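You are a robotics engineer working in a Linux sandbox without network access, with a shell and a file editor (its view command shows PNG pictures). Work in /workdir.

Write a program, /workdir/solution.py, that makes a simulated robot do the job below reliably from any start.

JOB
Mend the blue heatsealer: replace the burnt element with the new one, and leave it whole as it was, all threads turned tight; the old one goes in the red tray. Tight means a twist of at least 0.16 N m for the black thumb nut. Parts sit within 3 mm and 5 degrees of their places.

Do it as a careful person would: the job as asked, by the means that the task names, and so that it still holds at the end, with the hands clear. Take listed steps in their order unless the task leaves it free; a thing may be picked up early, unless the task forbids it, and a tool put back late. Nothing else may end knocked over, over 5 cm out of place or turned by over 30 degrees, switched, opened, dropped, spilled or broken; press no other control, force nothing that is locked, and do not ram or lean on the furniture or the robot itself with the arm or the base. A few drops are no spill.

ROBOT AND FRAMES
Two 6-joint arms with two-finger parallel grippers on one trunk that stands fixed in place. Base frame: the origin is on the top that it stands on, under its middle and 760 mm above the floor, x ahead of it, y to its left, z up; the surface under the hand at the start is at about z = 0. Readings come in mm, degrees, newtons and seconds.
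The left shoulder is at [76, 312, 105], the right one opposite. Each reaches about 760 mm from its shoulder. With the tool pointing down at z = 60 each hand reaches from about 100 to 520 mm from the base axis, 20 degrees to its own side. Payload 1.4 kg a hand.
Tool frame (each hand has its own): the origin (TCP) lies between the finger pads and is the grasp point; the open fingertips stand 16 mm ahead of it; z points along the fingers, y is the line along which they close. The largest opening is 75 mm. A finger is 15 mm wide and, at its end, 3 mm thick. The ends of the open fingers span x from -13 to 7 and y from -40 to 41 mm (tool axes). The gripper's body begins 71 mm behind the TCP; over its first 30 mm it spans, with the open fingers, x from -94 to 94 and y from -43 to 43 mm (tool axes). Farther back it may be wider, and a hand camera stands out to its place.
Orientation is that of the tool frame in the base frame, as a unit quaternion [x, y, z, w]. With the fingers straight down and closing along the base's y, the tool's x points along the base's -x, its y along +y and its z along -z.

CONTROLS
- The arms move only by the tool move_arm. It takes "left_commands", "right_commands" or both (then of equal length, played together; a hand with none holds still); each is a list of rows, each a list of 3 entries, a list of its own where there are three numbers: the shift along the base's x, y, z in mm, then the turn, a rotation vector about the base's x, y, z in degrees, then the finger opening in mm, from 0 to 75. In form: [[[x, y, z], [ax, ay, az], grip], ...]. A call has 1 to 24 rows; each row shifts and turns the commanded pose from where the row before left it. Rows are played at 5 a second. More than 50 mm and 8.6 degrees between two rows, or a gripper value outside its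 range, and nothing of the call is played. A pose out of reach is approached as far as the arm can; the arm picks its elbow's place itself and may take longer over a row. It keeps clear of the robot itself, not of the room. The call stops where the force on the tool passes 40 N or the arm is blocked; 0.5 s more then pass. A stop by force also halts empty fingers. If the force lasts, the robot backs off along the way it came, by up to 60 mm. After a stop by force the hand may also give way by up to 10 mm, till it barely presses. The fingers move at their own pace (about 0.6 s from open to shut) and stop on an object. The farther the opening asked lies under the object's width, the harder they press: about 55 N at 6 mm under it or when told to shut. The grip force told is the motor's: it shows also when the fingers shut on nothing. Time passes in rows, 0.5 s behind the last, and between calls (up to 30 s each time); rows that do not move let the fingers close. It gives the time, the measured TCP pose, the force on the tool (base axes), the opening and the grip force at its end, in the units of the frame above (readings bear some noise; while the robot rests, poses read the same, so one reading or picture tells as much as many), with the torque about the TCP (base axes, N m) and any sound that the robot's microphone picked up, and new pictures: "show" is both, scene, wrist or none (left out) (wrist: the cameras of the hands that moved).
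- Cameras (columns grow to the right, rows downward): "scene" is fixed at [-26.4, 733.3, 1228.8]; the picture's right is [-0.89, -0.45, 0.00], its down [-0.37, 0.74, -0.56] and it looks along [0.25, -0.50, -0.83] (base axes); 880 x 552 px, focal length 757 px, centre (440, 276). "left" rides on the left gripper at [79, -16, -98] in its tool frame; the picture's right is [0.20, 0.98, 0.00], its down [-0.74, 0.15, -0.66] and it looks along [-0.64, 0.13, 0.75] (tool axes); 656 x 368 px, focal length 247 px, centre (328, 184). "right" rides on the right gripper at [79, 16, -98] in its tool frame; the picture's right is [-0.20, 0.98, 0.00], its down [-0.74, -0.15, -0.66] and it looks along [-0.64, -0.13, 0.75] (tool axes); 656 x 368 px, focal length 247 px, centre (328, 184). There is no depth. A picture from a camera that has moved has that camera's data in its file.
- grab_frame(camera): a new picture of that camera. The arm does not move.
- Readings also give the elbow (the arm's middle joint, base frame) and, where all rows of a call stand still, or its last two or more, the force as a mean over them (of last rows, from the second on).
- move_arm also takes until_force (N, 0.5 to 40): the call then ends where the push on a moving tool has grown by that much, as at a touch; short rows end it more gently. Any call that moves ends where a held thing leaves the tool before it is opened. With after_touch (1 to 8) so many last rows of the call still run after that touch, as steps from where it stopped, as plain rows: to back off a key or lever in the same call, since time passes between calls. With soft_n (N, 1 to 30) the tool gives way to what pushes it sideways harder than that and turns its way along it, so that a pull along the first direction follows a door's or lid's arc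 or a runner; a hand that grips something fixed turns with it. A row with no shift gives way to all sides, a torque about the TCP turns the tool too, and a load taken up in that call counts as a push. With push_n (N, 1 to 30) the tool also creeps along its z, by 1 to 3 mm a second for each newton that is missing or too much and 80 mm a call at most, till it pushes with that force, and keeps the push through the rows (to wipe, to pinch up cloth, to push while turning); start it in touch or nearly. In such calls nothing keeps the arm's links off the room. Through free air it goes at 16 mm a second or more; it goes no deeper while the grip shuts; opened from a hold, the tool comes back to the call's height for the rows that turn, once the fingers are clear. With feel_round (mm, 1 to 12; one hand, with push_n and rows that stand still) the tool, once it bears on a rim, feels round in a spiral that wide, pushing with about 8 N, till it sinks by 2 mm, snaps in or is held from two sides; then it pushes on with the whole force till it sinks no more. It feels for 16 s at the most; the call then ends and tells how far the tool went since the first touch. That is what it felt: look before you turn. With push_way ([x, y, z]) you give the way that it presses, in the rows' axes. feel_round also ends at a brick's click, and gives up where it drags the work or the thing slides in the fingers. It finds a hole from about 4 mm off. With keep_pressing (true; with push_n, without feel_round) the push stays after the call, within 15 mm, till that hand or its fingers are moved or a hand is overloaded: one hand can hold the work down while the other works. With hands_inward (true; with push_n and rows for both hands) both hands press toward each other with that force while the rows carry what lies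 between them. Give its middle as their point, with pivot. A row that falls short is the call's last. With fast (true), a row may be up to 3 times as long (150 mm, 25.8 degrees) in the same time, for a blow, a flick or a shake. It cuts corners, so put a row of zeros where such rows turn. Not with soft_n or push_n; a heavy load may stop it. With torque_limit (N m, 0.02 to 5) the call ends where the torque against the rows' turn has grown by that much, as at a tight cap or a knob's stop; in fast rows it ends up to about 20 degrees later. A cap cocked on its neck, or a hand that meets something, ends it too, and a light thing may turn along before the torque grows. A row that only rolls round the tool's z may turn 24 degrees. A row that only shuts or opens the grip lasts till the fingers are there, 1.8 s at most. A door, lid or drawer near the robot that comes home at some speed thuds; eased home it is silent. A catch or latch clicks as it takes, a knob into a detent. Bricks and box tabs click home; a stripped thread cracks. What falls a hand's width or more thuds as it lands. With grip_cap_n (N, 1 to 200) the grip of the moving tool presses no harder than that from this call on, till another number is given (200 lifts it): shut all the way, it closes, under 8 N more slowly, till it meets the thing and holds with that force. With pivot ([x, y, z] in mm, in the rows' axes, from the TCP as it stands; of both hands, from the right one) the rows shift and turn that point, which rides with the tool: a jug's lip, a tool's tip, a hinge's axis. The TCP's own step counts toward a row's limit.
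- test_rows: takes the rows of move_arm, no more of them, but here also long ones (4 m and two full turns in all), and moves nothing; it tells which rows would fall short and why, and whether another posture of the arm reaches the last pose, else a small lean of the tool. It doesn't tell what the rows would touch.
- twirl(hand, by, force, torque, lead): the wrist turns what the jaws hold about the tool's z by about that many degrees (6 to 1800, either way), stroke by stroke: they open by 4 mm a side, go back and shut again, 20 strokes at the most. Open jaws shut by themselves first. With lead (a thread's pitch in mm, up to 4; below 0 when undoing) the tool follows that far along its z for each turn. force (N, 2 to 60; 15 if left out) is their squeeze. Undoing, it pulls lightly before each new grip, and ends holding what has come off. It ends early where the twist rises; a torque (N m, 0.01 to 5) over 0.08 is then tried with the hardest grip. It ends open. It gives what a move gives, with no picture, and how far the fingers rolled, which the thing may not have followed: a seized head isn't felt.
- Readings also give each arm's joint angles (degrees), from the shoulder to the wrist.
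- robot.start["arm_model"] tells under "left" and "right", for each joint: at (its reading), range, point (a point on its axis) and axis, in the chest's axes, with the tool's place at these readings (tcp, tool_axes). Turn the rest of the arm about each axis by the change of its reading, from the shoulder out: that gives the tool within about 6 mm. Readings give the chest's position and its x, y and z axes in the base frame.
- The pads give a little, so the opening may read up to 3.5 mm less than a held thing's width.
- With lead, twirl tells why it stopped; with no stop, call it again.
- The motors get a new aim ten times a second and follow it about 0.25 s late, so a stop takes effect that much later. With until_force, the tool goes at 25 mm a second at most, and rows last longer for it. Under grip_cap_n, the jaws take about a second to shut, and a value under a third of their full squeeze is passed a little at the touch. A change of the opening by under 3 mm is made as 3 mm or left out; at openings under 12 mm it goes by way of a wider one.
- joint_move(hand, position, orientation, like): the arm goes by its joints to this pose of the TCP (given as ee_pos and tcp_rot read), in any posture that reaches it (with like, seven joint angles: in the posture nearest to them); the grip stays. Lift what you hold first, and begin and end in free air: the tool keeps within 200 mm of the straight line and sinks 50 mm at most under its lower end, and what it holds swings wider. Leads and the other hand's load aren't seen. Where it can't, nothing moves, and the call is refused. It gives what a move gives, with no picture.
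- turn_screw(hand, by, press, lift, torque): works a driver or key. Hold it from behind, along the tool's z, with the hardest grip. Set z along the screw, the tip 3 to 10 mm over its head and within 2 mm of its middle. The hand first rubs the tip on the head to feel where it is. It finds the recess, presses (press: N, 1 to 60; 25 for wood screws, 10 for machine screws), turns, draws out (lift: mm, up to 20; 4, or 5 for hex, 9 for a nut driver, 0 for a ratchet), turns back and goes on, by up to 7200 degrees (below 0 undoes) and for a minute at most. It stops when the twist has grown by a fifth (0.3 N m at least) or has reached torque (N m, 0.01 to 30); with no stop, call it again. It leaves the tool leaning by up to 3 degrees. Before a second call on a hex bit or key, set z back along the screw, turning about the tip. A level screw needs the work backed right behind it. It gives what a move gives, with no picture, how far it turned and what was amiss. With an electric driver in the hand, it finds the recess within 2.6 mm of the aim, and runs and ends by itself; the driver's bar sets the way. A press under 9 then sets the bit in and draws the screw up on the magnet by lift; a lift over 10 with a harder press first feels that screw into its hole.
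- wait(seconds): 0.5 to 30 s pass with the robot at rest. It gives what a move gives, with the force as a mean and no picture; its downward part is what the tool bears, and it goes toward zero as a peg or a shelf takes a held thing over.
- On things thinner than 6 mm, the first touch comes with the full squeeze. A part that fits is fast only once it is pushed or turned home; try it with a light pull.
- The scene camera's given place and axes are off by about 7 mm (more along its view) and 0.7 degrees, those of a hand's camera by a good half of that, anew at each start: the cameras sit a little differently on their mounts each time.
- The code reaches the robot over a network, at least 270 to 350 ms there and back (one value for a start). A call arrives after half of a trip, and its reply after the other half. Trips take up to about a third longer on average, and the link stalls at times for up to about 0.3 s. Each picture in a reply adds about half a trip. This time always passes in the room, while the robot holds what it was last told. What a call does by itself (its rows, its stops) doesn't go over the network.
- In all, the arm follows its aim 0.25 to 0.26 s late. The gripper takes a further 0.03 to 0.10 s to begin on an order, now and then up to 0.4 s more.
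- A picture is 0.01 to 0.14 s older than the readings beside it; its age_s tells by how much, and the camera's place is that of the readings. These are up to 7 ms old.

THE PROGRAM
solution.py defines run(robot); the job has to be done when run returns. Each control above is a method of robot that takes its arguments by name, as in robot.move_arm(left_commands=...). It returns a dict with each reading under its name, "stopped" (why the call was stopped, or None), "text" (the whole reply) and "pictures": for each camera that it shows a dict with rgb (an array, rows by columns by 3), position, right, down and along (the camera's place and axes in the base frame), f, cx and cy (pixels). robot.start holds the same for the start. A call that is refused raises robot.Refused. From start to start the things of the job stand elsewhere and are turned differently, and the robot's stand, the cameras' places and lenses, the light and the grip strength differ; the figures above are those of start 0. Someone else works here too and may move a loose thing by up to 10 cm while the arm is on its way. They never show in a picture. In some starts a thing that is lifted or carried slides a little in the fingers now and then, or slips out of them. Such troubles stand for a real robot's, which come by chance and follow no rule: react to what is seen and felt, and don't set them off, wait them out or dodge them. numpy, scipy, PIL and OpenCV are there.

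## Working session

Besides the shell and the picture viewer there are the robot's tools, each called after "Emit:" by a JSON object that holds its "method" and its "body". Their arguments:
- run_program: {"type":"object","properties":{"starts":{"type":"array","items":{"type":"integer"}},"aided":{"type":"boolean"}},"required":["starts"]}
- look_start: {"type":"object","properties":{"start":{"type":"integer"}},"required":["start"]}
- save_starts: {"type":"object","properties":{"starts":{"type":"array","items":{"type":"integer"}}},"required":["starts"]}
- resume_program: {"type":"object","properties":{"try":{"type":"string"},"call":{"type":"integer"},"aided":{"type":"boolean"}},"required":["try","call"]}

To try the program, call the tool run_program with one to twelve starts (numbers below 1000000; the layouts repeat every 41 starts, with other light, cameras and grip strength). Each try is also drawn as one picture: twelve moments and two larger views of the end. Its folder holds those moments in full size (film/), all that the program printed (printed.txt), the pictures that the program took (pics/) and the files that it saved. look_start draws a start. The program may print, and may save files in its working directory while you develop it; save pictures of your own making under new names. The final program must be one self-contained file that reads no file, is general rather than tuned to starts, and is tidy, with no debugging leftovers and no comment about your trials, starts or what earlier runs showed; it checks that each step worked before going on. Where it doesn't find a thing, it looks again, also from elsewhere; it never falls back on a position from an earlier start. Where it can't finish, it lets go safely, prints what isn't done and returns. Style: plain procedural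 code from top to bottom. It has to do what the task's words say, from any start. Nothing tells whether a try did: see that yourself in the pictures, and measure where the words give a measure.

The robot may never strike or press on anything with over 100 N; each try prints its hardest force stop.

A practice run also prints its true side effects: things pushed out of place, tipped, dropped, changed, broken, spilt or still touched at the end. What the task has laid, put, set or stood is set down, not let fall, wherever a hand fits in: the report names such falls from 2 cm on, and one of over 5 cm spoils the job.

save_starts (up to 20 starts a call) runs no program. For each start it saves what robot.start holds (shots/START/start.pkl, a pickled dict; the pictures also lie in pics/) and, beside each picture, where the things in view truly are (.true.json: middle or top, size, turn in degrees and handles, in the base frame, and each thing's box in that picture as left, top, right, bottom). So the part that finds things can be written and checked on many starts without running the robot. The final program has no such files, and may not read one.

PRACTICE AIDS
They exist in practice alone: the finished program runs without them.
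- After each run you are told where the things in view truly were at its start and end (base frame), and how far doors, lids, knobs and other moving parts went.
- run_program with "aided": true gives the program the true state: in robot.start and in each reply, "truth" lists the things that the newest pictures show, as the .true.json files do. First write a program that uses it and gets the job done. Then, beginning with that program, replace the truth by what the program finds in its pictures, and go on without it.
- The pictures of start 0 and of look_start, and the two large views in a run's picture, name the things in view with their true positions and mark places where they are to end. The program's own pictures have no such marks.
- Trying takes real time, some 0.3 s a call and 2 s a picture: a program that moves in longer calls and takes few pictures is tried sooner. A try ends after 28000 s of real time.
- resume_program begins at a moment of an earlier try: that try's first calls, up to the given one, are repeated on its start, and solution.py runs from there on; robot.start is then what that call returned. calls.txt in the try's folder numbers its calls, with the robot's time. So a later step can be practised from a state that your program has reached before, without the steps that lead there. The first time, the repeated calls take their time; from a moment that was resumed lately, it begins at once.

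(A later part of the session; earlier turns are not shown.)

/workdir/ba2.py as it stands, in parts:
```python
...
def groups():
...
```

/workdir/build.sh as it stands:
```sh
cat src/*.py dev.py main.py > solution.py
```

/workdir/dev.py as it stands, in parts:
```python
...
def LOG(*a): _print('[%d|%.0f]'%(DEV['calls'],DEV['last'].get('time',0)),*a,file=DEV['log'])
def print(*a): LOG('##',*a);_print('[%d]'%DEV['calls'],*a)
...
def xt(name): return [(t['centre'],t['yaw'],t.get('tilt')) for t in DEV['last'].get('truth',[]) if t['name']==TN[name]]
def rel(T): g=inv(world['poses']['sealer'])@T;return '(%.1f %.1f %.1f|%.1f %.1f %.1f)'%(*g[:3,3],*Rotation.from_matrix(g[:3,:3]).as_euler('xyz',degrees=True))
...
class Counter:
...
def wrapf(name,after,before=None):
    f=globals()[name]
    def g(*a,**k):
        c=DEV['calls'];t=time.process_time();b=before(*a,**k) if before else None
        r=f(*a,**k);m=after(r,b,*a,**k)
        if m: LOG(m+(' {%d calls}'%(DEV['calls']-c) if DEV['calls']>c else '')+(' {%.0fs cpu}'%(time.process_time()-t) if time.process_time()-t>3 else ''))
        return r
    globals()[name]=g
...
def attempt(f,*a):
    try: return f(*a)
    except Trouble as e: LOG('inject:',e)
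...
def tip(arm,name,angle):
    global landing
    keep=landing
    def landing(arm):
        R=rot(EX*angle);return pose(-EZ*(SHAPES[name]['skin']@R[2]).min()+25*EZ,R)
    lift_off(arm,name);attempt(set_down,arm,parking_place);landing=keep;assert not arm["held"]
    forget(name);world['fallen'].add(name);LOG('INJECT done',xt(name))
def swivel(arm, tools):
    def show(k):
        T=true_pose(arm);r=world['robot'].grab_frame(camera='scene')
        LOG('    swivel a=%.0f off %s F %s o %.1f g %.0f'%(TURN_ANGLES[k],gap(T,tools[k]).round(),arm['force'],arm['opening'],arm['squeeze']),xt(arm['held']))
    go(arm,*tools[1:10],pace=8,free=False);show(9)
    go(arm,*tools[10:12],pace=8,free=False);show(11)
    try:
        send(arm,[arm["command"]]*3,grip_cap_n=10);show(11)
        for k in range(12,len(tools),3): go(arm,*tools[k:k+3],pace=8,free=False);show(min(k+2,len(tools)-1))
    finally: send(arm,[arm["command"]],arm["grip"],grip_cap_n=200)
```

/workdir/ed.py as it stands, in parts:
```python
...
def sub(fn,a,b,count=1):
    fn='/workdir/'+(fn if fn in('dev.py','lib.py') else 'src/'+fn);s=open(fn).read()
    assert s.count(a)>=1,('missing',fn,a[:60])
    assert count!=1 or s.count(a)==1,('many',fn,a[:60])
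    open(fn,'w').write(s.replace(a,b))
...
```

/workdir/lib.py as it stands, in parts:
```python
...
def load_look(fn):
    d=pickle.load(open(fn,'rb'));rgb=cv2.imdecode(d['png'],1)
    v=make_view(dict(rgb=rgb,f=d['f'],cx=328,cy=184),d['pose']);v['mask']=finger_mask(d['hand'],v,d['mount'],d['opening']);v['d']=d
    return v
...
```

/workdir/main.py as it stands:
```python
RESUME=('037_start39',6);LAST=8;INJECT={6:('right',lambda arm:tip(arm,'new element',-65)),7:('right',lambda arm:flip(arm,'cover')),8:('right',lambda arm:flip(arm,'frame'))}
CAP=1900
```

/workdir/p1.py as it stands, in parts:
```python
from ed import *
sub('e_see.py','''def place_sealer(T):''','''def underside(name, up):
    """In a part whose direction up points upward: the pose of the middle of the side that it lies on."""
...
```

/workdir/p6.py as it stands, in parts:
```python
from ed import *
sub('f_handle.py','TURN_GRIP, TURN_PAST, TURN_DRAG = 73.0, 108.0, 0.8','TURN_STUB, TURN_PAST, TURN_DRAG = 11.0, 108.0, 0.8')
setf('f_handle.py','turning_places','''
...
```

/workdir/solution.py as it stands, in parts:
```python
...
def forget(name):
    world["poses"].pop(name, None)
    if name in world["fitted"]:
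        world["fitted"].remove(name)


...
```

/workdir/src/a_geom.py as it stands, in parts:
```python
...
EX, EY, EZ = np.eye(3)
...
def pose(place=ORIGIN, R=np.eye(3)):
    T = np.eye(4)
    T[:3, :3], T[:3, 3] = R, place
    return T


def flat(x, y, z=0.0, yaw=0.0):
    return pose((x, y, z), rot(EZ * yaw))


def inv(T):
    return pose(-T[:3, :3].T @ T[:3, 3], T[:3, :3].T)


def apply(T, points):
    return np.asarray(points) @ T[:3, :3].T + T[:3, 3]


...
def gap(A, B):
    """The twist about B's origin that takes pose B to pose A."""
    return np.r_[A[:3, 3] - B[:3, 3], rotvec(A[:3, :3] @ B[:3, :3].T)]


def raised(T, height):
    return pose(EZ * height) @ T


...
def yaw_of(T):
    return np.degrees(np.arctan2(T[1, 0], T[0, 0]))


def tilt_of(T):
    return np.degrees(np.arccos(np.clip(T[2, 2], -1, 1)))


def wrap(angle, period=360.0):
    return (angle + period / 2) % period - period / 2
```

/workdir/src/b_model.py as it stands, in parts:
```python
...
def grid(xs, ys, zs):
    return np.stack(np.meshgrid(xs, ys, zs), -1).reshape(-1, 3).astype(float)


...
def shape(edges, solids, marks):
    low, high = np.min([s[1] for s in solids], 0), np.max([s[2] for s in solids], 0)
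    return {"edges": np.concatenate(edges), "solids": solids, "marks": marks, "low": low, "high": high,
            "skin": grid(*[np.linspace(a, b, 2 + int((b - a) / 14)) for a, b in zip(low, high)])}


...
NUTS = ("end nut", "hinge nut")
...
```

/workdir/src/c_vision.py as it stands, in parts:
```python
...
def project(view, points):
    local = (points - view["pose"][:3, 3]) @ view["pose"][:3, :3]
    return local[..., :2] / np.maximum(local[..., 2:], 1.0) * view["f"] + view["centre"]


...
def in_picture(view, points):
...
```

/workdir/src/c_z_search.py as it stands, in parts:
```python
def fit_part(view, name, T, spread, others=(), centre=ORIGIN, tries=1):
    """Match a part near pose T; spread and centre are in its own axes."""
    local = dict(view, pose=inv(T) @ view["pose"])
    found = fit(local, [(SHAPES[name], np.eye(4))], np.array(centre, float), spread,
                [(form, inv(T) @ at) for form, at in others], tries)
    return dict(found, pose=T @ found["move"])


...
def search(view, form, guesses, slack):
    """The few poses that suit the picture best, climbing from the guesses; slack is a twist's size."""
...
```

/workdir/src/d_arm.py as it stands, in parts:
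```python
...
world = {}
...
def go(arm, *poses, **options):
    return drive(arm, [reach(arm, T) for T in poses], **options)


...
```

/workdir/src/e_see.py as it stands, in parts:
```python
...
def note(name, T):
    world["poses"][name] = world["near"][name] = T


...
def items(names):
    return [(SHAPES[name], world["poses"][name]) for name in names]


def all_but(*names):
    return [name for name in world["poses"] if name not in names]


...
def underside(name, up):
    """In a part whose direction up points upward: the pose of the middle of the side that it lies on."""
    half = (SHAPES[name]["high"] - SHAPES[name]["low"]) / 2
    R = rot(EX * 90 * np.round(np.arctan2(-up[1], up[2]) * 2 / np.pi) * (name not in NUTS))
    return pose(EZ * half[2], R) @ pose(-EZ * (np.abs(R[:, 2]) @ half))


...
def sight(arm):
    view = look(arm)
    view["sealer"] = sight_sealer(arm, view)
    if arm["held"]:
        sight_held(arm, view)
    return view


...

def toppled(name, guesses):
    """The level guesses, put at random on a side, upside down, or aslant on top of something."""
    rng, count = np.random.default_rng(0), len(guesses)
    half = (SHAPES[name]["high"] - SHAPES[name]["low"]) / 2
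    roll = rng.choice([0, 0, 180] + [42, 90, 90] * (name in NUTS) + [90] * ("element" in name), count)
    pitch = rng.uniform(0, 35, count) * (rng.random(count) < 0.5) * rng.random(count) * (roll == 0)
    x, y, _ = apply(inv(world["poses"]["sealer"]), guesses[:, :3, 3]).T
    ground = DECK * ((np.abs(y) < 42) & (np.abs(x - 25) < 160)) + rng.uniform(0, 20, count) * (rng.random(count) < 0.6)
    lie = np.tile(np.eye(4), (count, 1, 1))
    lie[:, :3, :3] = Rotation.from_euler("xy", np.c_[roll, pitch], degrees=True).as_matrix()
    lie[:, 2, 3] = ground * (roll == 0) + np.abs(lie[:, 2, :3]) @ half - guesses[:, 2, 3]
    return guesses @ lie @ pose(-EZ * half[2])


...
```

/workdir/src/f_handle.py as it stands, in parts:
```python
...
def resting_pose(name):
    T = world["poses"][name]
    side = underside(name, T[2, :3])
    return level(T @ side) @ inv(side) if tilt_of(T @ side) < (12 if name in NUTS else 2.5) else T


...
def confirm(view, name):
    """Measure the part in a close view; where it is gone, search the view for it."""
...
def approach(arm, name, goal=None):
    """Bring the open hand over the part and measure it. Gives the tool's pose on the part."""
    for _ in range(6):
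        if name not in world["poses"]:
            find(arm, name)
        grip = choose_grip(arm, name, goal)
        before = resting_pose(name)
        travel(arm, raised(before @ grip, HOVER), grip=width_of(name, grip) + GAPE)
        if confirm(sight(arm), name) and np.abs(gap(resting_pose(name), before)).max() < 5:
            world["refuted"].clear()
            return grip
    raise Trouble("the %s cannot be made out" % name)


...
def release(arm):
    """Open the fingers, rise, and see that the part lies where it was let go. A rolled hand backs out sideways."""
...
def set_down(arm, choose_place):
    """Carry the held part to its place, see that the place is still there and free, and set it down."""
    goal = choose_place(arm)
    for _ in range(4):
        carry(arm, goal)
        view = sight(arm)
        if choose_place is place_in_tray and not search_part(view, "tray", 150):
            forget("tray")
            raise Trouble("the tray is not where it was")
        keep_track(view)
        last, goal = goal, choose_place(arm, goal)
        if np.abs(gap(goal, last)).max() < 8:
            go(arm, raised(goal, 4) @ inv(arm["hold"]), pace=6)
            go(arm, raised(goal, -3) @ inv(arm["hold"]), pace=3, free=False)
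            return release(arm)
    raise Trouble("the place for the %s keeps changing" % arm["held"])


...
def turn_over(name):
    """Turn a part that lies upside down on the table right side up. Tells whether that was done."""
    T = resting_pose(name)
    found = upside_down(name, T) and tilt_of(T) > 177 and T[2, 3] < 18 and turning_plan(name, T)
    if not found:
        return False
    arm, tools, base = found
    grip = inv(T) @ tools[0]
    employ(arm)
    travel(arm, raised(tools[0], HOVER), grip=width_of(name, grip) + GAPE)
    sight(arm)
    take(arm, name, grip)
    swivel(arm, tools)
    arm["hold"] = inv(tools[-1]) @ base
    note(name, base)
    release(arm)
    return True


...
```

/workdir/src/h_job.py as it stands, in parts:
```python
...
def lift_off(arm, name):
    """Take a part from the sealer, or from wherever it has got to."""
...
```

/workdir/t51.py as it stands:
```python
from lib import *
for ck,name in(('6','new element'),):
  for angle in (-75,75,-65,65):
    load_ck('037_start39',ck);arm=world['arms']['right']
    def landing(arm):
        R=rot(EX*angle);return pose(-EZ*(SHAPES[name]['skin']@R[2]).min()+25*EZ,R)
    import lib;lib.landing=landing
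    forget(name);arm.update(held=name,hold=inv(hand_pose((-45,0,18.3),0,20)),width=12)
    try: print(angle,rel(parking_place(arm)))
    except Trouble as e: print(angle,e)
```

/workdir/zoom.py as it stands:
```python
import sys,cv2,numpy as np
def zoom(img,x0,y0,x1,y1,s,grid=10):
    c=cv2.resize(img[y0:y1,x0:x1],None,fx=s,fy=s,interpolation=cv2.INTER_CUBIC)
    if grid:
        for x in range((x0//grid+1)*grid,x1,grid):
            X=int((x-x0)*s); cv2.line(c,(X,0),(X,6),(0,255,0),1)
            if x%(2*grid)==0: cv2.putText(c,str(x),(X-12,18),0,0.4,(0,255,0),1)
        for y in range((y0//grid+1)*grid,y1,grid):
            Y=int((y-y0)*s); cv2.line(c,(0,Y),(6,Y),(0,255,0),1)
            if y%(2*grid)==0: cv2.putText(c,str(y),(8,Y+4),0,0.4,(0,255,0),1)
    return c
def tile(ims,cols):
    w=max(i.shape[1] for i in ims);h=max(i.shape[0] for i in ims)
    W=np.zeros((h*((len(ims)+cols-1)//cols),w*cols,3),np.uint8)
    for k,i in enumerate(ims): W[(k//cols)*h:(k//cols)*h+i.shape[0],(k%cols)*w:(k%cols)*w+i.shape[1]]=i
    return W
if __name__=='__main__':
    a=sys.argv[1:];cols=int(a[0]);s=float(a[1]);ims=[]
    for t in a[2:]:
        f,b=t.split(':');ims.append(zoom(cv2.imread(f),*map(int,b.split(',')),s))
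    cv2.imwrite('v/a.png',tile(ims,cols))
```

View /workdir/v/a.png

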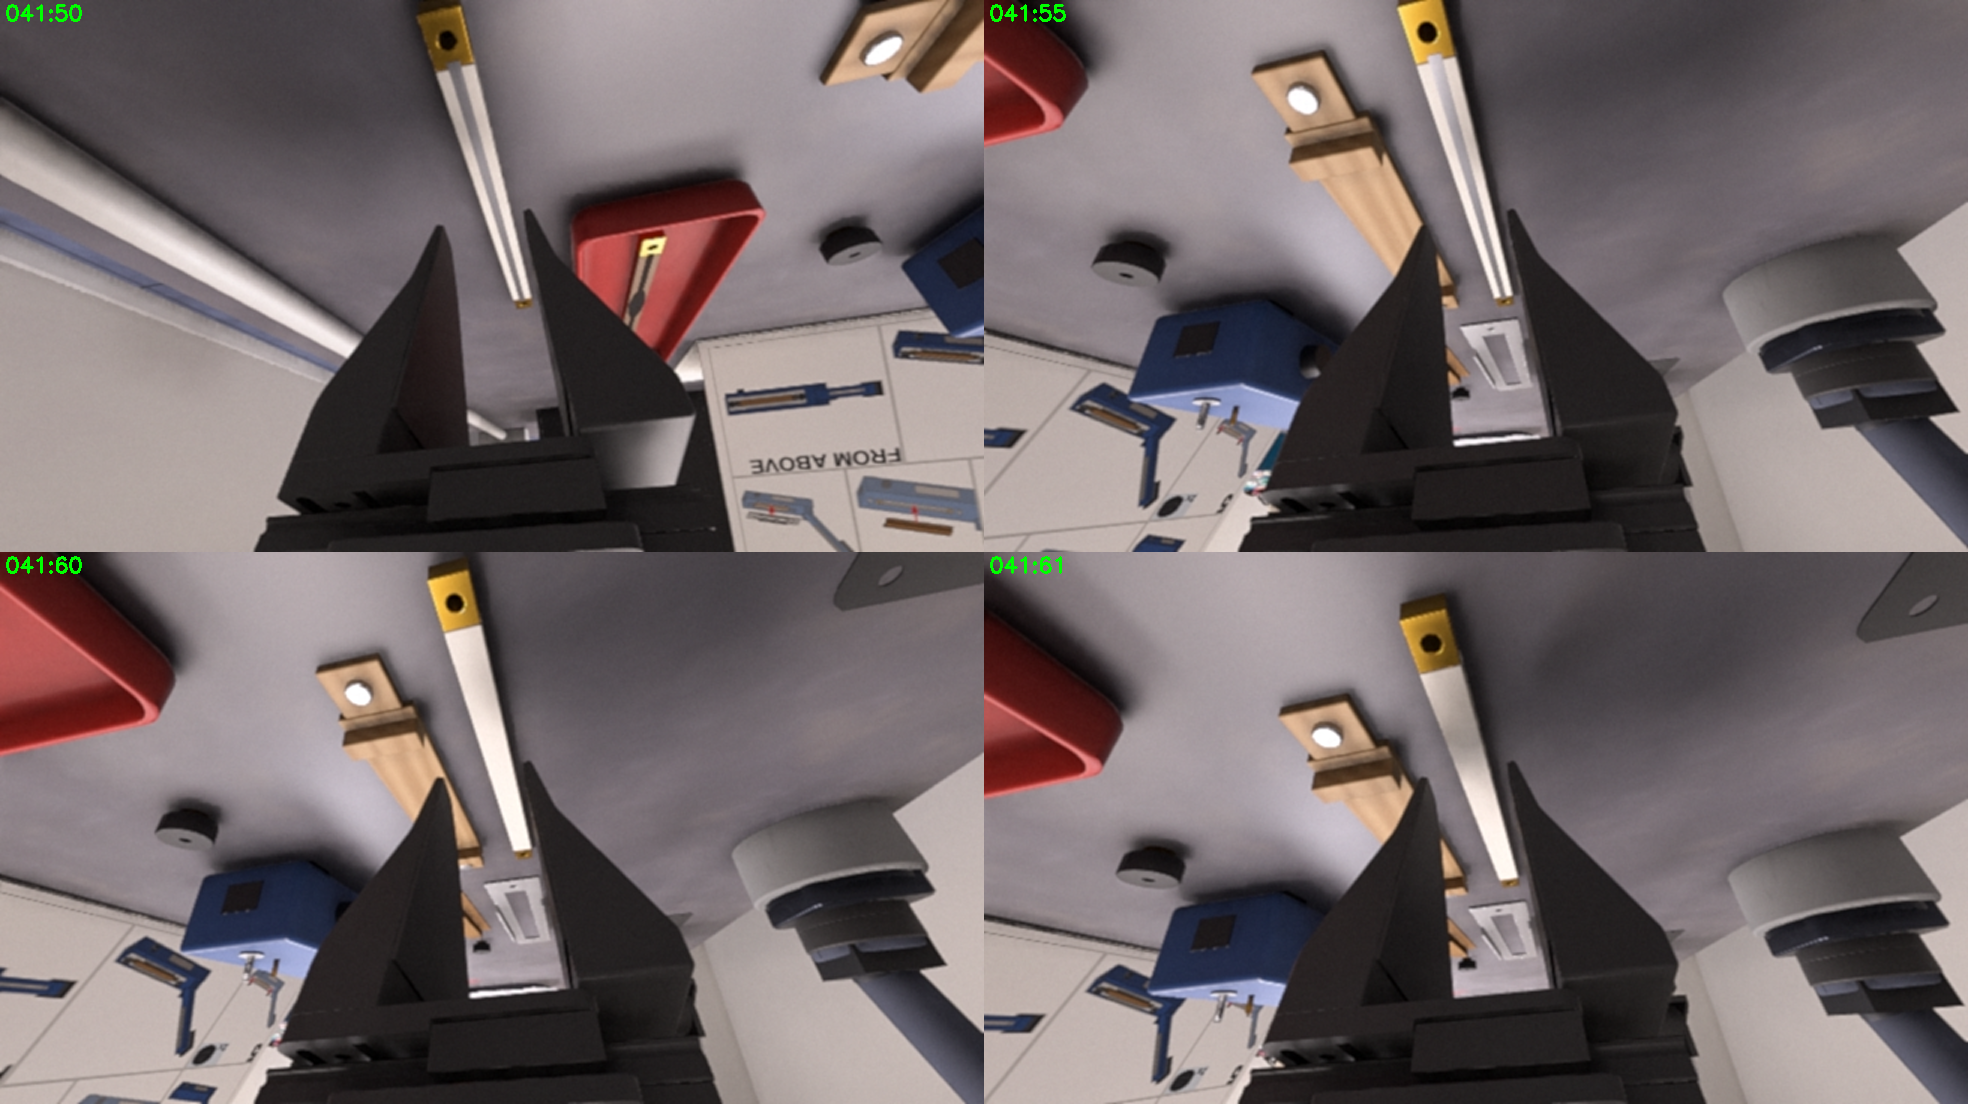

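```bash
cd /workdir && cat > t50.py <<'EOF'
from lib import *
import re,lib
def ribbon(view,T):
    top=T@underside('new element',T[2,:3])
    points=apply(top,grid(range(-76,77,4),(-4,0,4),[7.4])).reshape(3,-1,3)
    seen=in_picture(view,points).all(0)
    seen&=np.linalg.norm(np.diff(project(view,points[:2]),axis=0)[0],axis=1)>3
    u=project(view,points[:,seen]).astype(np.float32)
    if seen.sum()<4: return None
    a,b,c=cv2.remap(view['image'],u[...,0],u[...,1],cv2.INTER_LINEAR).mean(2)
    d=np.maximum(np.minimum(a,c)-b,b-np.maximum(a,c))/b
    return seen.sum(),np.percentile(d,[25,50,75,90]).round(3)
out=[]
for run in sorted(glob.glob('runs/0[234]*')):
    if not os.path.exists(run+'/log.txt'): continue
    n=None
    for l in open(run+'/log.txt'):
        m=re.search(r'look (\d+) sealer',l)
        if m: n=int(m[1])
        m=re.search(r'check new element True .*?\((\S+) (\S+) (\S+)\|(\S+) (\S+) (\S+)\) \[(.*)\]',l)
        if m and os.path.exists(run+'/looks/%03d.pkl'%n):
            v=load_look(run+'/looks/%03d.pkl'%n);S=v['d']['poses']['sealer']
            p=np.array([float(x) for x in m.groups()[:6]])
            T=S@pose(p[:3],Rotation.from_euler('xyz',p[3:],degrees=True).as_matrix())
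            tilt=re.findall(r', (\d+)\)',m[7])
            r=ribbon(v,T)
            out.append((run[5:],n,p[2],p[3],tilt,r))
pickle.dump(out,open('t50.pkl','wb'))
ok=[o for o in out if o[5] is not None]
print(len(out),len(ok))
up=[o for o in ok if o[4]!=['180']];dn=[o for o in ok if o[4]==['180']]
for o in sorted(up,key=lambda o:o[5][1][2])[:25]: print(o)
print()
for o in dn: print(o)
print(np.percentile([o[5][1][2] for o in up],[1,5,25,50,75]))
EOF
time python t50.py
```

```text
195 195
('040_start39', 49, np.float64(0.5), np.float64(-0.1), ['0'], (np.int64(16), array([0.  , 0.02, 0.08, 0.13])))
('041_start39', 57, np.float64(7.5), np.float64(180.0), ['0'], (np.int64(16), array([0.01, 0.04, 0.09, 0.15])))
('039_start39', 88, np.float64(0.2), np.float64(0.0), ['0'], (np.int64(19), array([0.  , 0.03, 0.09, 0.12])))
('021_start7', 70, np.float64(1.7), np.float64(-1.1), ['0'], (np.int64(39), array([0.08, 0.08, 0.12, 0.2 ])))
('021_start2', 48, np.float64(60.5), np.float64(0.0), ['0'], (np.int64(29), array([0.01, 0.07, 0.16, 0.19])))
('024_start31', 50, np.float64(58.9), np.float64(-0.0), ['0'], (np.int64(25), array([0.01, 0.08, 0.18, 0.22])))
('033_start12', 44, np.float64(14.0), np.float64(0.3), ['0'], (np.int64(39), array([0.13, 0.18, 0.19, 0.19])))
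('024_start36', 48, np.float64(14.4), np.float64(0.5), ['0'], (np.int64(27), array([0.07, 0.13, 0.19, 0.23])))
('037_start34', 43, np.float64(14.5), np.float64(0.1), ['0'], (np.int64(39), array([0.12, 0.18, 0.2 , 0.21])))
('024_start36', 56, np.float64(59.7), np.float64(-0.1), ['0'], (np.int64(39), array([0.06, 0.14, 0.2 , 0.27])))
('021_start7', 71, np.float64(2.0), np.float64(-1.3), ['0'], (np.int64(39), array([0.06, 0.09, 0.2 , 0.27])))
('037_start34', 51, np.float64(60.6), np.float64(-0.2), ['0'], (np.int64(39), array([0.1 , 0.13, 0.21, 0.27])))
('033_start12', 51, np.float64(60.2), np.float64(0.0), ['0'], (np.int64(39), array([0.06, 0.14, 0.22, 0.31])))
('024_start31', 42, np.float64(13.6), np.float64(-0.0), ['0'], (np.int64(22), array([0.06, 0.11, 0.22, 0.26])))
('033_start12', 43, np.float64(14.0), np.float64(0.3), ['0'], (np.int64(39), array([0.09, 0.18, 0.22, 0.23])))
('024_start14', 59, np.float64(60.9), np.float64(0.6), ['0'], (np.int64(26), array([0.1 , 0.14, 0.23, 0.27])))
('037_start38', 41, np.float64(14.0), np.float64(0.5), ['0'], (np.int64(25), array([0.06, 0.16, 0.24, 0.31])))
('021_start2', 41, np.float64(14.9), np.float64(0.3), ['0'], (np.int64(39), array([0.12, 0.2 , 0.24, 0.26])))
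('021_start2', 40, np.float64(14.9), np.float64(0.0), ['0'], (np.int64(39), array([0.1 , 0.2 , 0.25, 0.27])))
('038_start134', 47, np.float64(14.4), np.float64(0.2), ['0'], (np.int64(39), array([0.16, 0.24, 0.25, 0.26])))
('033_start17', 48, np.float64(14.2), np.float64(-0.1), ['0'], (np.int64(27), array([0.07, 0.17, 0.26, 0.34])))
('024_start36', 49, np.float64(14.1), np.float64(0.5), ['0'], (np.int64(39), array([0.1 , 0.22, 0.26, 0.28])))
('033_start21', 44, np.float64(14.0), np.float64(-0.0), ['0'], (np.int64(39), array([0.14, 0.23, 0.26, 0.27])))
('038_start134', 54, np.float64(60.4), np.float64(-0.2), ['0'], (np.int64(33), array([0.1 , 0.18, 0.26, 0.29])))
('033_start21', 43, np.float64(13.8), np.float64(-0.1), ['0'], (np.int64(39), array([0.09, 0.2 , 0.26, 0.27])))

('040_start39', 51, np.float64(9.4), np.float64(-179.7), ['180'], (np.int64(39), array([0.01, 0.01, 0.01, 0.01])))
('040_start39', 54, np.float64(7.5), np.float64(179.9), ['180'], (np.int64(39), array([-0.01,  0.01,  0.01,  0.01])))
('040_start39', 59, np.float64(7.3), np.float64(179.1), ['180'], (np.int64(39), array([-0.01,  0.01,  0.01,  0.01])))
('040_start39', 61, np.float64(7.2), np.float64(179.2), ['180'], (np.int64(16), array([-0., -0., -0.,  0.])))
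('041_start39', 59, np.float64(2.5), np.float64(0.1), ['180'], (np.int64(4), array([0.01, 0.01, 0.01, 0.01])))
('041_start39', 60, np.float64(2.3), np.float64(0.4), ['180'], (np.int64(39), array([-0.01,  0.01,  0.01,  0.01])))
('041_start39', 61, np.float64(1.3), np.float64(0.7), ['180'], (np.int64(39), array([-0.01,  0.01,  0.01,  0.01])))
('041_start39', 98, np.float64(60.1), np.float64(-0.7), ['180'], (np.int64(39), array([-0.02,  0.01,  0.01,  0.01])))
[0.09 0.2  0.32 0.37 0.45]
real	0m6.036s
user	0m5.072s
sys	0m0.743s
```

```bash
cd /workdir && sed -e "s/check new element True \.\*?\\\\(/SEARCH new element \\\\(/" -e 's/>3$/>2/' -e 's/\[25,50,75,90\]/[25,50,80,90]/' t50.py > t51.py && grep -n "SEARCH" t51.py && python t51.py
```

```text
20:        m=re.search(r'SEARCH new element \((\S+) (\S+) (\S+)\|(\S+) (\S+) (\S+)\) \[(.*)\]',l)
125 125
('037_start26', 5, np.float64(13.8), np.float64(0.1), ['0'], (np.int64(39), array([-0.09, -0.09, -0.09, -0.08])))
('036_start26', 5, np.float64(14.0), np.float64(0.3), ['0'], (np.int64(39), array([-0.09, -0.08, -0.08, -0.08])))
('024_start7', 4, np.float64(14.1), np.float64(0.2), ['0'], (np.int64(39), array([-0.1 , -0.07, -0.07, -0.06])))
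('030_start7', 4, np.float64(14.0), np.float64(0.5), ['0'], (np.int64(39), array([-0.07, -0.06, -0.06, -0.06])))
('021_start1', 4, np.float64(15.0), np.float64(-0.2), ['0'], (np.int64(39), array([-0.04, -0.04, -0.04, -0.04])))
('021_start2', 4, np.float64(14.9), np.float64(0.1), ['0'], (np.int64(39), array([-0.05, -0.05, -0.04, -0.03])))
('021_start4', 4, np.float64(14.1), np.float64(0.3), ['0'], (np.int64(39), array([-0.04, -0.04, -0.03, -0.03])))
('030_start2', 4, np.float64(13.8), np.float64(-0.2), ['0'], (np.int64(39), array([-0.04, -0.04, -0.03, -0.03])))
('033_start24', 4, np.float64(13.9), np.float64(-0.3), ['0'], (np.int64(39), array([-0.06, -0.04, -0.02, -0.01])))
('036_start100', 7, np.float64(14.9), np.float64(-0.1), ['0'], (np.int64(39), array([-0., -0.,  0.,  0.])))
('021_start7', 68, np.float64(1.4), np.float64(32.7), ['0'], (np.int64(33), array([-0.01, -0.  ,  0.  ,  0.01])))
('030_start6', 6, np.float64(14.7), np.float64(0.0), ['0'], (np.int64(39), array([0.01, 0.01, 0.01, 0.01])))
('033_start20', 4, np.float64(14.7), np.float64(0.5), ['0'], (np.int64(39), array([0.01, 0.01, 0.01, 0.01])))
('021_start6', 6, np.float64(14.4), np.float64(-0.1), ['0'], (np.int64(39), array([0.01, 0.01, 0.02, 0.02])))
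('036_start25', 5, np.float64(13.7), np.float64(0.2), ['0'], (np.int64(39), array([-0.  ,  0.01,  0.02,  0.02])))
('021_start10', 4, np.float64(14.1), np.float64(-0.4), ['0'], (np.int64(39), array([0.02, 0.02, 0.02, 0.02])))
('036_start8', 8, np.float64(13.8), np.float64(0.3), ['0'], (np.int64(39), array([0.01, 0.01, 0.02, 0.02])))
('037_start134', 7, np.float64(14.0), np.float64(-0.3), ['0'], (np.int64(39), array([-0.02, -0.01,  0.02,  0.05])))
('033_start13', 6, np.float64(15.0), np.float64(-0.1), ['0'], (np.int64(39), array([0.02, 0.02, 0.02, 0.02])))
('033_start19', 5, np.float64(13.3), np.float64(0.5), ['0'], (np.int64(32), array([0.  , 0.01, 0.02, 0.03])))
('024_start22', 5, np.float64(14.6), np.float64(-0.3), ['0'], (np.int64(39), array([0.01, 0.01, 0.03, 0.09])))
('021_start5', 4, np.float64(14.4), np.float64(-0.1), ['0'], (np.int64(39), array([0.01, 0.02, 0.03, 0.03])))
('024_start7', 5, np.float64(15.4), np.float64(0.2), ['0'], (np.int64(39), array([0.01, 0.02, 0.03, 0.03])))
('033_start17', 4, np.float64(14.0), np.float64(0.9), ['0'], (np.int64(39), array([0.  , 0.01, 0.03, 0.04])))
('024_start32', 7, np.float64(13.6), np.float64(-0.0), ['0'], (np.int64(39), array([-0.03, -0.  ,  0.03,  0.06])))

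('040_start39', 52, np.float64(7.4), np.float64(179.9), ['180'], (np.int64(39), array([0.01, 0.01, 0.01, 0.01])))
('040_start39', 53, np.float64(7.6), np.float64(179.9), ['180'], (np.int64(39), array([-0., -0.,  0.,  0.])))
('040_start39', 57, np.float64(6.7), np.float64(-179.8), ['180'], (np.int64(39), array([0.01, 0.01, 0.01, 0.01])))
('040_start39', 58, np.float64(7.0), np.float64(179.2), ['180'], (np.int64(39), array([0.  , 0.01, 0.01, 0.01])))
('041_start39', 96, np.float64(59.1), np.float64(-1.8), ['180'], (np.int64(32), array([0.  , 0.01, 0.01, 0.01])))
('041_start39', 97, np.float64(60.2), np.float64(0.7), ['180'], (np.int64(39), array([0.01, 0.01, 0.01, 0.01])))
[-0.08 -0.03  0.04  0.11  0.24]
```

```bash
cd /workdir && cat > t52.py <<'EOF'
from lib import *
import re,lib
def scores(view,name,T):
    base=T@underside(name,T[2,:3]);out=[]
    for up in (EZ,-EZ,EY,-EY):
        side=underside(name,up);axes=np.kron(np.eye(2),np.abs(side[:3,:3]))
        f=fit_part(view,name,base@inv(side),axes@(4,4,1.5,1.5,1,1.5),items(all_but(name)),tries=2)
        out.append('%.2f/%.2f'%(f['score'],f['share']))
    return out
k=0
for run in sorted(glob.glob('runs/04*')+glob.glob('runs/033*')+glob.glob('runs/021_start7')):
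    n=None
    for l in open(run+'/log.txt'):
        m=re.search(r'look (\d+) sealer',l)
        if m: n=int(m[1])
        m=re.search(r'check (new|burnt) element True .*?\((\S+) (\S+) (\S+)\|(\S+) (\S+) (\S+)\) \[(.*)\]',l)
        if m and os.path.exists(run+'/looks/%03d.pkl'%n):
            v=load_look(run+'/looks/%03d.pkl'%n);S=v['d']['poses']['sealer'];world['poses']=v['d']['poses']
            p=np.array([float(x) for x in m.groups()[1:7]])
            if p[2]>30: continue
            T=S@pose(p[:3],Rotation.from_euler('xyz',p[3:],degrees=True).as_matrix())
            print(run[5:],n,m[1],re.findall(r', (\d+)\)',m[8]),scores(v,m[1]+' element',T))
EOF
time python t52.py
```

```text
021_start7 39 burnt ['0'] ['0.84/0.90', '0.90/0.96', '0.63/0.70', '0.64/0.70']
021_start7 40 new ['0'] ['0.80/0.84', '0.83/0.87', '0.66/0.74', '0.65/0.72']
021_start7 41 new ['0'] ['0.84/0.90', '0.85/0.91', '0.73/0.83', '0.73/0.84']
021_start7 63 new ['0'] ['0.81/0.84', '0.83/0.85', '0.80/0.82', '0.79/0.82']
021_start7 64 new ['0'] ['0.84/0.87', '0.83/0.85', '0.64/0.69', '0.65/0.70']
021_start7 65 new ['0'] ['0.88/0.91', '0.92/0.95', '0.59/0.64', '0.60/0.65']
021_start7 70 new ['0'] ['0.76/0.81', '0.80/0.83', '0.75/0.81', '0.75/0.81']
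021_start7 71 new ['0'] ['0.85/0.90', '0.82/0.85', '0.63/0.74', '0.61/0.72']
021_start7 95 new ['0'] ['0.92/0.95', '0.93/0.95', '0.68/0.74', '0.67/0.73']
021_start7 96 new ['0'] ['0.91/0.94', '0.91/0.94', '0.61/0.64', '0.62/0.65']
021_start7 97 new ['0'] ['0.94/0.97', '0.93/0.96', '0.68/0.76', '0.68/0.76']
021_start7 126 new ['0'] ['0.94/0.97', '0.92/0.96', '0.64/0.67', '0.64/0.67']
021_start7 127 new ['0'] ['0.94/0.97', '0.93/0.96', '0.62/0.65', '0.63/0.67']
021_start7 128 new ['0'] ['0.92/0.95', '0.90/0.93', '0.70/0.77', '0.69/0.76']
033_start12 41 burnt ['0'] ['0.90/0.95', '0.91/0.95', '0.61/0.68', '0.61/0.68']
033_start12 43 new ['0'] ['0.90/0.94', '0.94/0.97', '0.63/0.68', '0.65/0.70']
033_start12 44 new ['0'] ['0.87/0.91', '0.94/0.99', '0.68/0.73', '0.70/0.76']
033_start13 40 burnt ['0'] ['0.89/0.95', '0.90/0.95', '0.72/0.76', '0.71/0.74']
033_start13 42 new ['0'] ['0.91/0.94', '0.91/0.95', '0.67/0.74', '0.68/0.74']
033_start13 43 new ['0'] ['0.91/0.96', '0.92/0.97', '0.70/0.75', '0.70/0.75']
033_start15 39 burnt ['0'] ['0.89/0.93', '0.94/0.98', '0.65/0.73', '0.73/0.78']
033_start15 41 new ['0'] ['0.88/0.91', '0.91/0.95', '0.64/0.69', '0.63/0.68']
033_start15 42 new ['0'] ['0.88/0.93', '0.91/0.96', '0.69/0.75', '0.68/0.73']
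033_start17 46 burnt ['0'] ['0.87/0.93', '0.91/0.96', '0.71/0.77', '0.74/0.80']
033_start17 48 new ['0'] ['0.87/0.90', '0.93/0.96', '0.63/0.69', '0.64/0.72']
033_start17 49 new ['0'] ['0.86/0.91', '0.91/0.97', '0.64/0.72', '0.64/0.72']
033_start19 41 burnt ['0'] ['0.90/0.97', '0.92/0.98', '0.75/0.80', '0.75/0.82']
033_start19 43 new ['0'] ['0.84/0.88', '0.89/0.92', '0.61/0.67', '0.61/0.66']
033_start19 44 new ['0'] ['0.84/0.91', '0.87/0.95', '0.69/0.74', '0.69/0.75']
033_start20 39 burnt ['0'] ['0.87/0.92', '0.91/0.95', '0.61/0.68', '0.65/0.70']
033_start20 41 new ['0'] ['0.85/0.88', '0.88/0.91', '0.64/0.68', '0.63/0.67']
033_start20 42 new ['0'] ['0.92/0.96', '0.95/1.00', '0.67/0.73', '0.67/0.73']
033_start21 41 burnt ['0'] ['0.88/0.94', '0.86/0.92', '0.76/0.78', '0.76/0.78']
033_start21 43 new ['0'] ['0.86/0.90', '0.89/0.92', '0.60/0.66', '0.60/0.66']
033_start21 44 new ['0'] ['0.89/0.94', '0.91/0.96', '0.64/0.68', '0.64/0.68']
033_start23 41 burnt ['0'] ['0.84/0.89', '0.86/0.91', '0.86/0.92', '0.86/0.92']
033_start23 43 new ['0'] ['0.87/0.90', '0.91/0.94', '0.63/0.65', '0.63/0.65']
033_start23 44 new ['0'] ['0.84/0.89', '0.92/0.95', '0.69/0.73', '0.69/0.73']
033_start24 39 burnt ['0'] ['0.86/0.92', '0.87/0.93', '0.66/0.70', '0.66/0.70']
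033_start24 41 new ['0'] ['0.88/0.92', '0.93/0.98', '0.63/0.69', '0.63/0.69']
033_start24 42 new ['0'] ['0.86/0.91', '0.93/0.98', '0.69/0.75', '0.69/0.75']
033_start28 41 burnt ['0'] ['0.87/0.92', '0.92/0.97', '0.75/0.79', '0.76/0.79']
033_start28 43 new ['0'] ['0.89/0.92', '0.94/0.96', '0.68/0.70', '0.69/0.72']
033_start28 44 new ['0'] ['0.87/0.93', '0.91/0.98', '0.70/0.77', '0.70/0.77']
040_start39 43 new ['0'] ['0.87/0.90', '0.93/0.96', '0.70/0.77', '0.74/0.81']
040_start39 44 new ['0'] ['0.86/0.91', '0.91/0.96', '0.64/0.71', '0.64/0.70']
040_start39 47 new ['0'] ['0.83/0.86', '0.91/0.93', '0.71/0.78', '0.71/0.78']
040_start39 49 new ['0'] ['0.86/0.90', '0.98/1.00', '0.74/0.80', '0.74/0.80']
040_start39 51 new ['180'] ['0.78/0.81', '0.92/0.95', '0.45/0.48', '0.44/0.47']
040_start39 54 new ['180'] ['0.73/0.75', '0.91/0.94', '0.45/0.49', '0.48/0.53']
040_start39 59 new ['180'] ['0.73/0.75', '0.93/0.95', '0.45/0.48', '0.58/0.62']
040_start39 61 new ['180'] ['0.85/0.87', '0.98/1.00', '0.59/0.61', '0.59/0.61']
040_start39 63 new ['0'] ['0.93/0.96', '0.92/0.95', '0.67/0.70', '0.68/0.71']
040_start39 64 new ['0'] ['0.89/0.92', '0.95/0.97', '0.60/0.63', '0.68/0.73']
040_start39 65 new ['0'] ['0.88/0.91', '0.93/0.96', '0.59/0.63', '0.59/0.63']
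041_start39 43 new ['0'] ['0.82/0.85', '0.90/0.93', '0.63/0.68', '0.63/0.68']
041_start39 44 new ['0'] ['0.87/0.91', '0.90/0.95', '0.67/0.73', '0.67/0.74']
041_start39 50 new ['0'] ['0.87/0.89', '0.90/0.93', '0.78/0.82', '0.78/0.82']
041_start39 51 new ['0'] ['0.86/0.90', '0.91/0.95', '0.72/0.78', '0.72/0.78']
041_start39 54 new ['0'] ['0.87/0.89', '0.91/0.93', '0.61/0.68', '0.63/0.70']
041_start39 55 new ['0'] ['0.86/0.88', '0.91/0.94', '0.73/0.77', '0.78/0.84']
041_start39 57 new ['0'] ['0.88/0.92', '0.97/0.99', '0.76/0.83', '0.78/0.87']
041_start39 59 new ['180'] ['0.78/0.80', '0.95/0.97', '0.53/0.55', '0.53/0.55']
041_start39 60 new ['180'] ['0.80/0.82', '0.94/0.97', '0.47/0.50', '0.45/0.49']
041_start39 61 new ['180'] ['0.76/0.78', '0.92/0.95', '0.40/0.45', '0.42/0.49']
real	0m34.715s
user	1m5.771s
sys	0m0.838s
```

```bash
cd /workdir && cat > t53.py <<'EOF'
from lib import *
import re,lib
def scores(view,name,T):
    base=T@underside(name,T[2,:3]);out=[]
    for up in (EZ,-EZ):
        side=underside(name,up);axes=np.kron(np.eye(2),np.abs(side[:3,:3]))
        f=fit_part(view,name,base@inv(side),axes@(4,4,1.5,1.5,1,1.5),items(all_but(name)),tries=2)
        out+=[round(f['score'],2),round(f['share'],2),f['count']]
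    return out
k=0;res=[]
for run in sorted(glob.glob('runs/04*')+glob.glob('runs/03[3789]*')):
    n=None
    for l in open(run+'/log.txt'):
        m=re.search(r'look (\d+) sealer',l)
        if m: n=int(m[1])
        m=re.search(r'check (cover|frame) True .*?\((\S+) (\S+) (\S+)\|(\S+) (\S+) (\S+)\) \[(.*)\]',l)
        if m and os.path.exists(run+'/looks/%03d.pkl'%n):
            v=load_look(run+'/looks/%03d.pkl'%n);S=v['d']['poses']['sealer'];world['poses']=v['d']['poses']
            p=np.array([float(x) for x in m.groups()[1:7]])
            if p[2]>30: continue
            T=S@pose(p[:3],Rotation.from_euler('xyz',p[3:],degrees=True).as_matrix())
            res.append((run[5:],n,m[1],re.findall(r', (\d+)\)',m[8]),scores(v,m[1],T)))
for name in('cover','frame'):
    up=[r for r in res if r[2]==name and r[3]==['0']];dn=[r for r in res if r[2]==name and r[3]!=['0']]
    print(name,len(up),np.percentile([r[4][0]-r[4][3] for r in up],[0,5,25,50,100]),np.percentile([r[4][4] for r in up],[0,50,75,95,100]))
    for r in sorted(up,key=lambda r:r[4][0]-r[4][3])[:5]+dn: print(r[:4],[float(x) for x in r[4]])
EOF
time python t53.py
```

```text
cover 76 [0.32 0.34 0.37 0.39 0.49] [0.38 0.53 0.56 0.61 0.66]
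('037_start117', 52, 'cover', ['0']) [0.88, 0.98, 175.0, 0.56, 0.66, 89.0]
('037_start104', 50, 'cover', ['0']) [0.85, 0.94, 164.0, 0.52, 0.61, 83.0]
('033_start12', 52, 'cover', ['0']) [0.86, 0.95, 169.0, 0.52, 0.58, 79.0]
('037_start117', 53, 'cover', ['0']) [0.87, 0.98, 160.0, 0.53, 0.62, 82.0]
('038_start134', 71, 'cover', ['0']) [0.87, 0.95, 170.0, 0.53, 0.61, 81.0]
('038_start134', 34, 'cover', ['180']) [0.44, 0.53, 92.0, 0.87, 0.92, 150.0]
('038_start134', 35, 'cover', ['180']) [0.45, 0.52, 81.0, 0.87, 0.92, 150.0]
('038_start134', 36, 'cover', ['180']) [0.55, 0.63, 108.0, 0.91, 0.98, 153.0]
('038_start134', 39, 'cover', ['180']) [0.54, 0.6, 105.0, 0.89, 0.94, 149.0]
('038_start134', 55, 'cover', ['180']) [0.54, 0.59, 105.0, 0.89, 0.93, 151.0]
('038_start134', 57, 'cover', ['180']) [0.51, 0.6, 48.0, 0.94, 1.0, 70.0]
('038_start134', 61, 'cover', ['180']) [0.53, 0.59, 105.0, 0.89, 0.96, 153.0]
('038_start134', 62, 'cover', ['180']) [0.54, 0.61, 106.0, 0.91, 0.98, 152.0]
('038_start134', 65, 'cover', ['180']) [0.53, 0.59, 107.0, 0.9, 0.96, 153.0]
('038_start134', 66, 'cover', ['180']) [0.43, 0.5, 111.0, 0.88, 0.93, 148.0]
('038_start134', 68, 'cover', ['180']) [0.53, 0.62, 52.0, 0.95, 1.0, 72.0]
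('041_start39', 109, 'cover', ['180']) [0.52, 0.66, 118.0, 0.89, 0.94, 152.0]
('041_start39', 111, 'cover', ['180']) [0.53, 0.62, 48.0, 0.94, 1.0, 68.0]
frame 75 [0.06 0.07 0.09 0.1  0.22] [0.8  0.92 0.94 0.96 0.98]
('037_start117', 31, 'frame', ['0']) [0.96, 0.98, 278.0, 0.9, 0.96, 249.0]
('037_start35', 31, 'frame', ['0']) [0.96, 0.99, 277.0, 0.9, 0.98, 253.0]
('037_start30', 59, 'frame', ['0']) [0.92, 0.95, 285.0, 0.86, 0.92, 246.0]
('037_start35', 64, 'frame', ['0']) [0.9, 0.93, 285.0, 0.84, 0.94, 253.0]
('033_start13', 62, 'frame', ['0']) [0.96, 0.99, 284.0, 0.89, 0.96, 241.0]
('041_start39', 134, 'frame', ['180']) [0.78, 0.82, 198.0, 0.91, 0.92, 257.0]
('041_start39', 136, 'frame', ['180']) [0.66, 0.68, 74.0, 0.78, 0.79, 120.0]
real	1m13.782s
user	2m15.425s
sys	0m2.290s
```

```bash
cd /workdir && cat ed.py && cp -r src src_old5 && python - <<'EOF'
from ed import *
sub('e_see.py','''def toppled(name, guesses):''','''def striped(view, T):
    """Whether a ribbon runs along the upper face of an element at pose T; its underside is plain."""
    points = apply(T, grid(range(-76, 77, 4), (-4, 0, 4), [7.4])).reshape(3, -1, 3)
    u = project(view, points[:, in_picture(view, points).all(0)]).astype(np.float32)
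    if u.shape[1] < 8:
        return True
    a, b, c = cv2.remap(view["image"], u[..., 0], u[..., 1], cv2.INTER_LINEAR).mean(2)
    return np.percentile(np.maximum(np.minimum(a, c) - b, b - np.maximum(a, c)) / b, 80) > 0.045


def tell_side(view, name):
    """See in a close view which side of a fallen long part is up."""
    T, finds = world["poses"][name], []
    for up in [EZ, -EZ] + [np.copysign(EY, T[2, 1])] * ("element" in name):
        side = underside(name, up)
        spread = np.kron(np.eye(2), np.abs(side[:3, :3])) @ (4, 4, 1.5, 1.5, 1, 1.5)
        found = fit_part(view, name, T @ underside(name, T[2, :3]) @ inv(side), spread, items(all_but(name)), tries=2)
        finds.append((found["score"] + 0.03 * abs(up[2]), found["pose"]))
    T = max(finds, key=lambda one: one[0])[1]
    if "element" in name and abs(T[2, 2]) > 0.7:
        T = T @ underside(name, T[2, :3])
        T = T if striped(view, T) else T @ underside(name, -EZ)
    note(name, T)


def toppled(name, guesses):''')
sub('f_handle.py','''        if confirm(sight(arm), name) and np.abs(gap(resting_pose(name), before)).max() < 5:''','''        view = sight(arm)
        if name in world["fallen"] and name not in NUTS:
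            tell_side(view, name)
        if confirm(view, name) and np.abs(gap(resting_pose(name), before)).max() < 5:''')
sub('f_handle.py','''    note(name, base)
    release(arm)
    return True''','''    note(name, base)
    world["fallen"].add(name)
    release(arm)
    return True''')
EOF
cat > t54.py <<'EOF'
from lib import *
import re,lib,collections
C=collections.Counter()
for run in sorted(glob.glob('runs/04*')+glob.glob('runs/03[78]*')+glob.glob('runs/021_start7')):
    n=None
    for l in open(run+'/log.txt'):
        m=re.search(r'look (\d+) sealer',l)
        if m: n=int(m[1])
        m=re.search(r'check (cover|frame|new element|burnt element) True .*?\((\S+) (\S+) (\S+)\|(\S+) (\S+) (\S+)\) \[(.*)\]',l)
        if m and os.path.exists(run+'/looks/%03d.pkl'%n):
            v=load_look(run+'/looks/%03d.pkl'%n);S=v['d']['poses']['sealer'];world['poses']=dict(v['d']['poses']);world['near']={}
            p=np.array([float(x) for x in m.groups()[1:7]])
            T=S@pose(p[:3],Rotation.from_euler('xyz',p[3:],degrees=True).as_matrix())
            world['poses'][m[1]]=T;tell_side(v,m[1]);t=tilt_of(world['poses'][m[1]]);tt=re.findall(r', (\d+)\)',m[8])
            ok=bool(tt) and abs(t-float(tt[0]))<30;C[m[1],p[2]>30,ok]+=1
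            if not ok: print(run,n,m[1],p,tt,round(t))
print(C)
EOF
time python t54.py
```

```text
import re
def sub(fn,a,b,count=1):
    fn='/workdir/'+(fn if fn in('dev.py','lib.py') else 'src/'+fn);s=open(fn).read()
    assert s.count(a)>=1,('missing',fn,a[:60])
    assert count!=1 or s.count(a)==1,('many',fn,a[:60])
    open(fn,'w').write(s.replace(a,b))
def setf(fn,name,text):
    """replace top-level function"""
    fn='/workdir/src/'+fn;s=open(fn).read()
    m=re.search(r'^def %s\(.*?(?=^\S|\Z)'%name,s[:],re.S|re.M) if False else None
    i=s.index('\ndef %s('%name)+1
    m=re.search(r'\n\n\n(?=\S)|\n*\Z',s[i:]);j=i+m.start()
    open(fn,'w').write(s[:i]+text.strip('\n')+s[j:] if text else s[:i]+s[i+m.end():])
runs/041_start39 59 new element [-189.3  183.8    2.5    0.1    1.5    0.2] ['180'] 1
Counter({('cover', np.False_, np.True_): 60, ('new element', np.False_, np.True_): 57, ('frame', np.False_, np.True_): 48, ('frame', np.True_, np.True_): 39, ('cover', np.True_, np.True_): 39, ('burnt element', np.True_, np.True_): 26, ('new element', np.True_, np.True_): 21, ('burnt element', np.False_, np.True_): 13, ('new element', np.False_, np.False_): 1})
real	2m13.530s
user	4m8.679s
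sys	0m3.872s
```

```bash
cd /workdir && python - <<'EOF'
s=open('dev.py').read()
s=s[:s.index('def swivel(arm, tools):')]
s+='''wrapf('tell_side',lambda r,b,view,name:'    side %s %s'%(name,rel(world['poses'][name])))
def tips(arm,name,angles,want=90):
    for a in angles:
        tip(arm,name,a)
        attempt(find,arm,name)
        t=xt(name)
        LOG('INJECT got',t)
        if t and abs(t[0][2]-want)<10: break
    forget(name);world['fallen'].add(name)
'''
open('dev.py','w').write(s)
open('main.py','w').write("RESUME=('037_start39',6);LAST=6;INJECT={6:('right',lambda arm:tips(arm,'new element',(-75,-82,-70,-88)))}\nCAP=1900\n")
EOF
sh build.sh && python -c "import ast;ast.parse(open('solution.py').read())"
```

```text
(no output)
```

Emit:
{"method": "resume_program", "body": {"try": "037_start39", "call": 240, "aided": true}}

```text
start 39: the program ran to its end; ended at 518 s after 8 calls; force stops 0; side effects: element is still touched; picture: runs/042_start39/film.png
truly, at the start (base frame, mm): element middle [260.0, -130.0, 18.0], turned -90.0 degrees; brown element cover middle [400.0, 38.0, 65.0], turned -90.0 degrees; clamp frame middle [400.0, 38.0, 68.0], turned -90.0 degrees; black thumb nut middle [400.0, 152.0, 73.0], turned -90.0 degrees; black thumb nut middle [400.0, -76.0, 73.0], turned -90.0 degrees; burnt element middle [400.0, 38.0, 64.0], turned -90.0 degrees; scrap tray top [440.0, -270.0, 4.0], turned 0.0 degrees; red tray middle [440.0, -270.0, 11.0], turned 0.0 degrees; blue heatsealer middle [394.0, 154.0, 167.0], turned -90.0 degrees; leaflet middle [655.0, 19.0, 133.0], turned -89.0 degrees; filled white mailer middle [427.0, 841.0, 23.0], turned 90.0 degrees
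truly, at the end (base frame, mm): element middle [260.0, -130.0, 26.0], turned -90.0 degrees; brown element cover middle [300.0, 78.0, 5.0], turned -90.0 degrees; clamp frame middle [233.0, 132.0, 6.0], turned -90.0 degrees; black thumb nut middle [305.0, 224.0, 8.0], turned -89.0 degrees; black thumb nut middle [390.0, -152.0, 8.0], turned -10.0 degrees; burnt element middle [440.0, -270.0, 8.0], turned -180.0 degrees; red tray middle [440.0, -270.0, 11.0], turned 0.0 degrees; blue heatsealer middle [394.0, 153.0, 167.0], turned -90.0 degrees; filled white mailer middle [427.0, 841.0, 23.0], turned 90.0 degrees; leaflet middle [655.0, 19.0, 133.0], turned -89.0 degrees
[248] Traceback (most recent call last):
  File "solution.py", line 2087, in run
    if not persist(step,world['arms'][hand],name): print('NOT DONE',index);break
           ~~~~~~~^^^^^^^^^^^^^^^^^^^^^^^^^^^^^^^
  File "solution.py", line 2076, in persist
    j[1](arm);arm=arm0
    ~~~~^^^^^
  File "solution.py", line 2128, in <lambda>
    RESUME=('037_start39',6);LAST=6;INJECT={6:('right',lambda arm:tips(arm,'new element',(-75,-82,-70,-88)))}
                                                                  ~~~~^^^^^^^^^^^^^^^^^^^^^^^^^^^^^^^^^^^^^
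  File "solution.py", line 2122, in tips
    tip(arm,name,a)
    ~~~^^^^^^^^^^^^
  File "solution.py", line 2117, in tip
    lift_off(arm,name);attempt(set_down,arm,parking_place);landing=keep;assert not arm["held"]
                                                                               ^^^^^^^^^^^^^^^
AssertionError
```

```bash
cd /workdir && cat >> dev.py <<'EOF'
def edge(arm,name,dy):
    T=world['poses'][name];lift_off(arm,name);T=world['fixtures'][0][1];goal=T@flat(0,dy,15)
    if abs(wrap(yaw_of(goal)-yaw_of(world['poses'][name])))>90: goal=goal@flat(0,0,0,180)
    go(arm,raised(goal,10)@inv(arm['hold']));go(arm,goal@inv(arm['hold']),pace=4);attempt(release,arm)
    forget(name);world['fallen'].add(name);LOG('INJECT done',xt(name))
EOF
echo "RESUME=('037_start39',6);LAST=6;INJECT={6:('right',lambda arm:edge(arm,'new element',14))}" > main.py; sh build.sh
```

```text
(no output)
```

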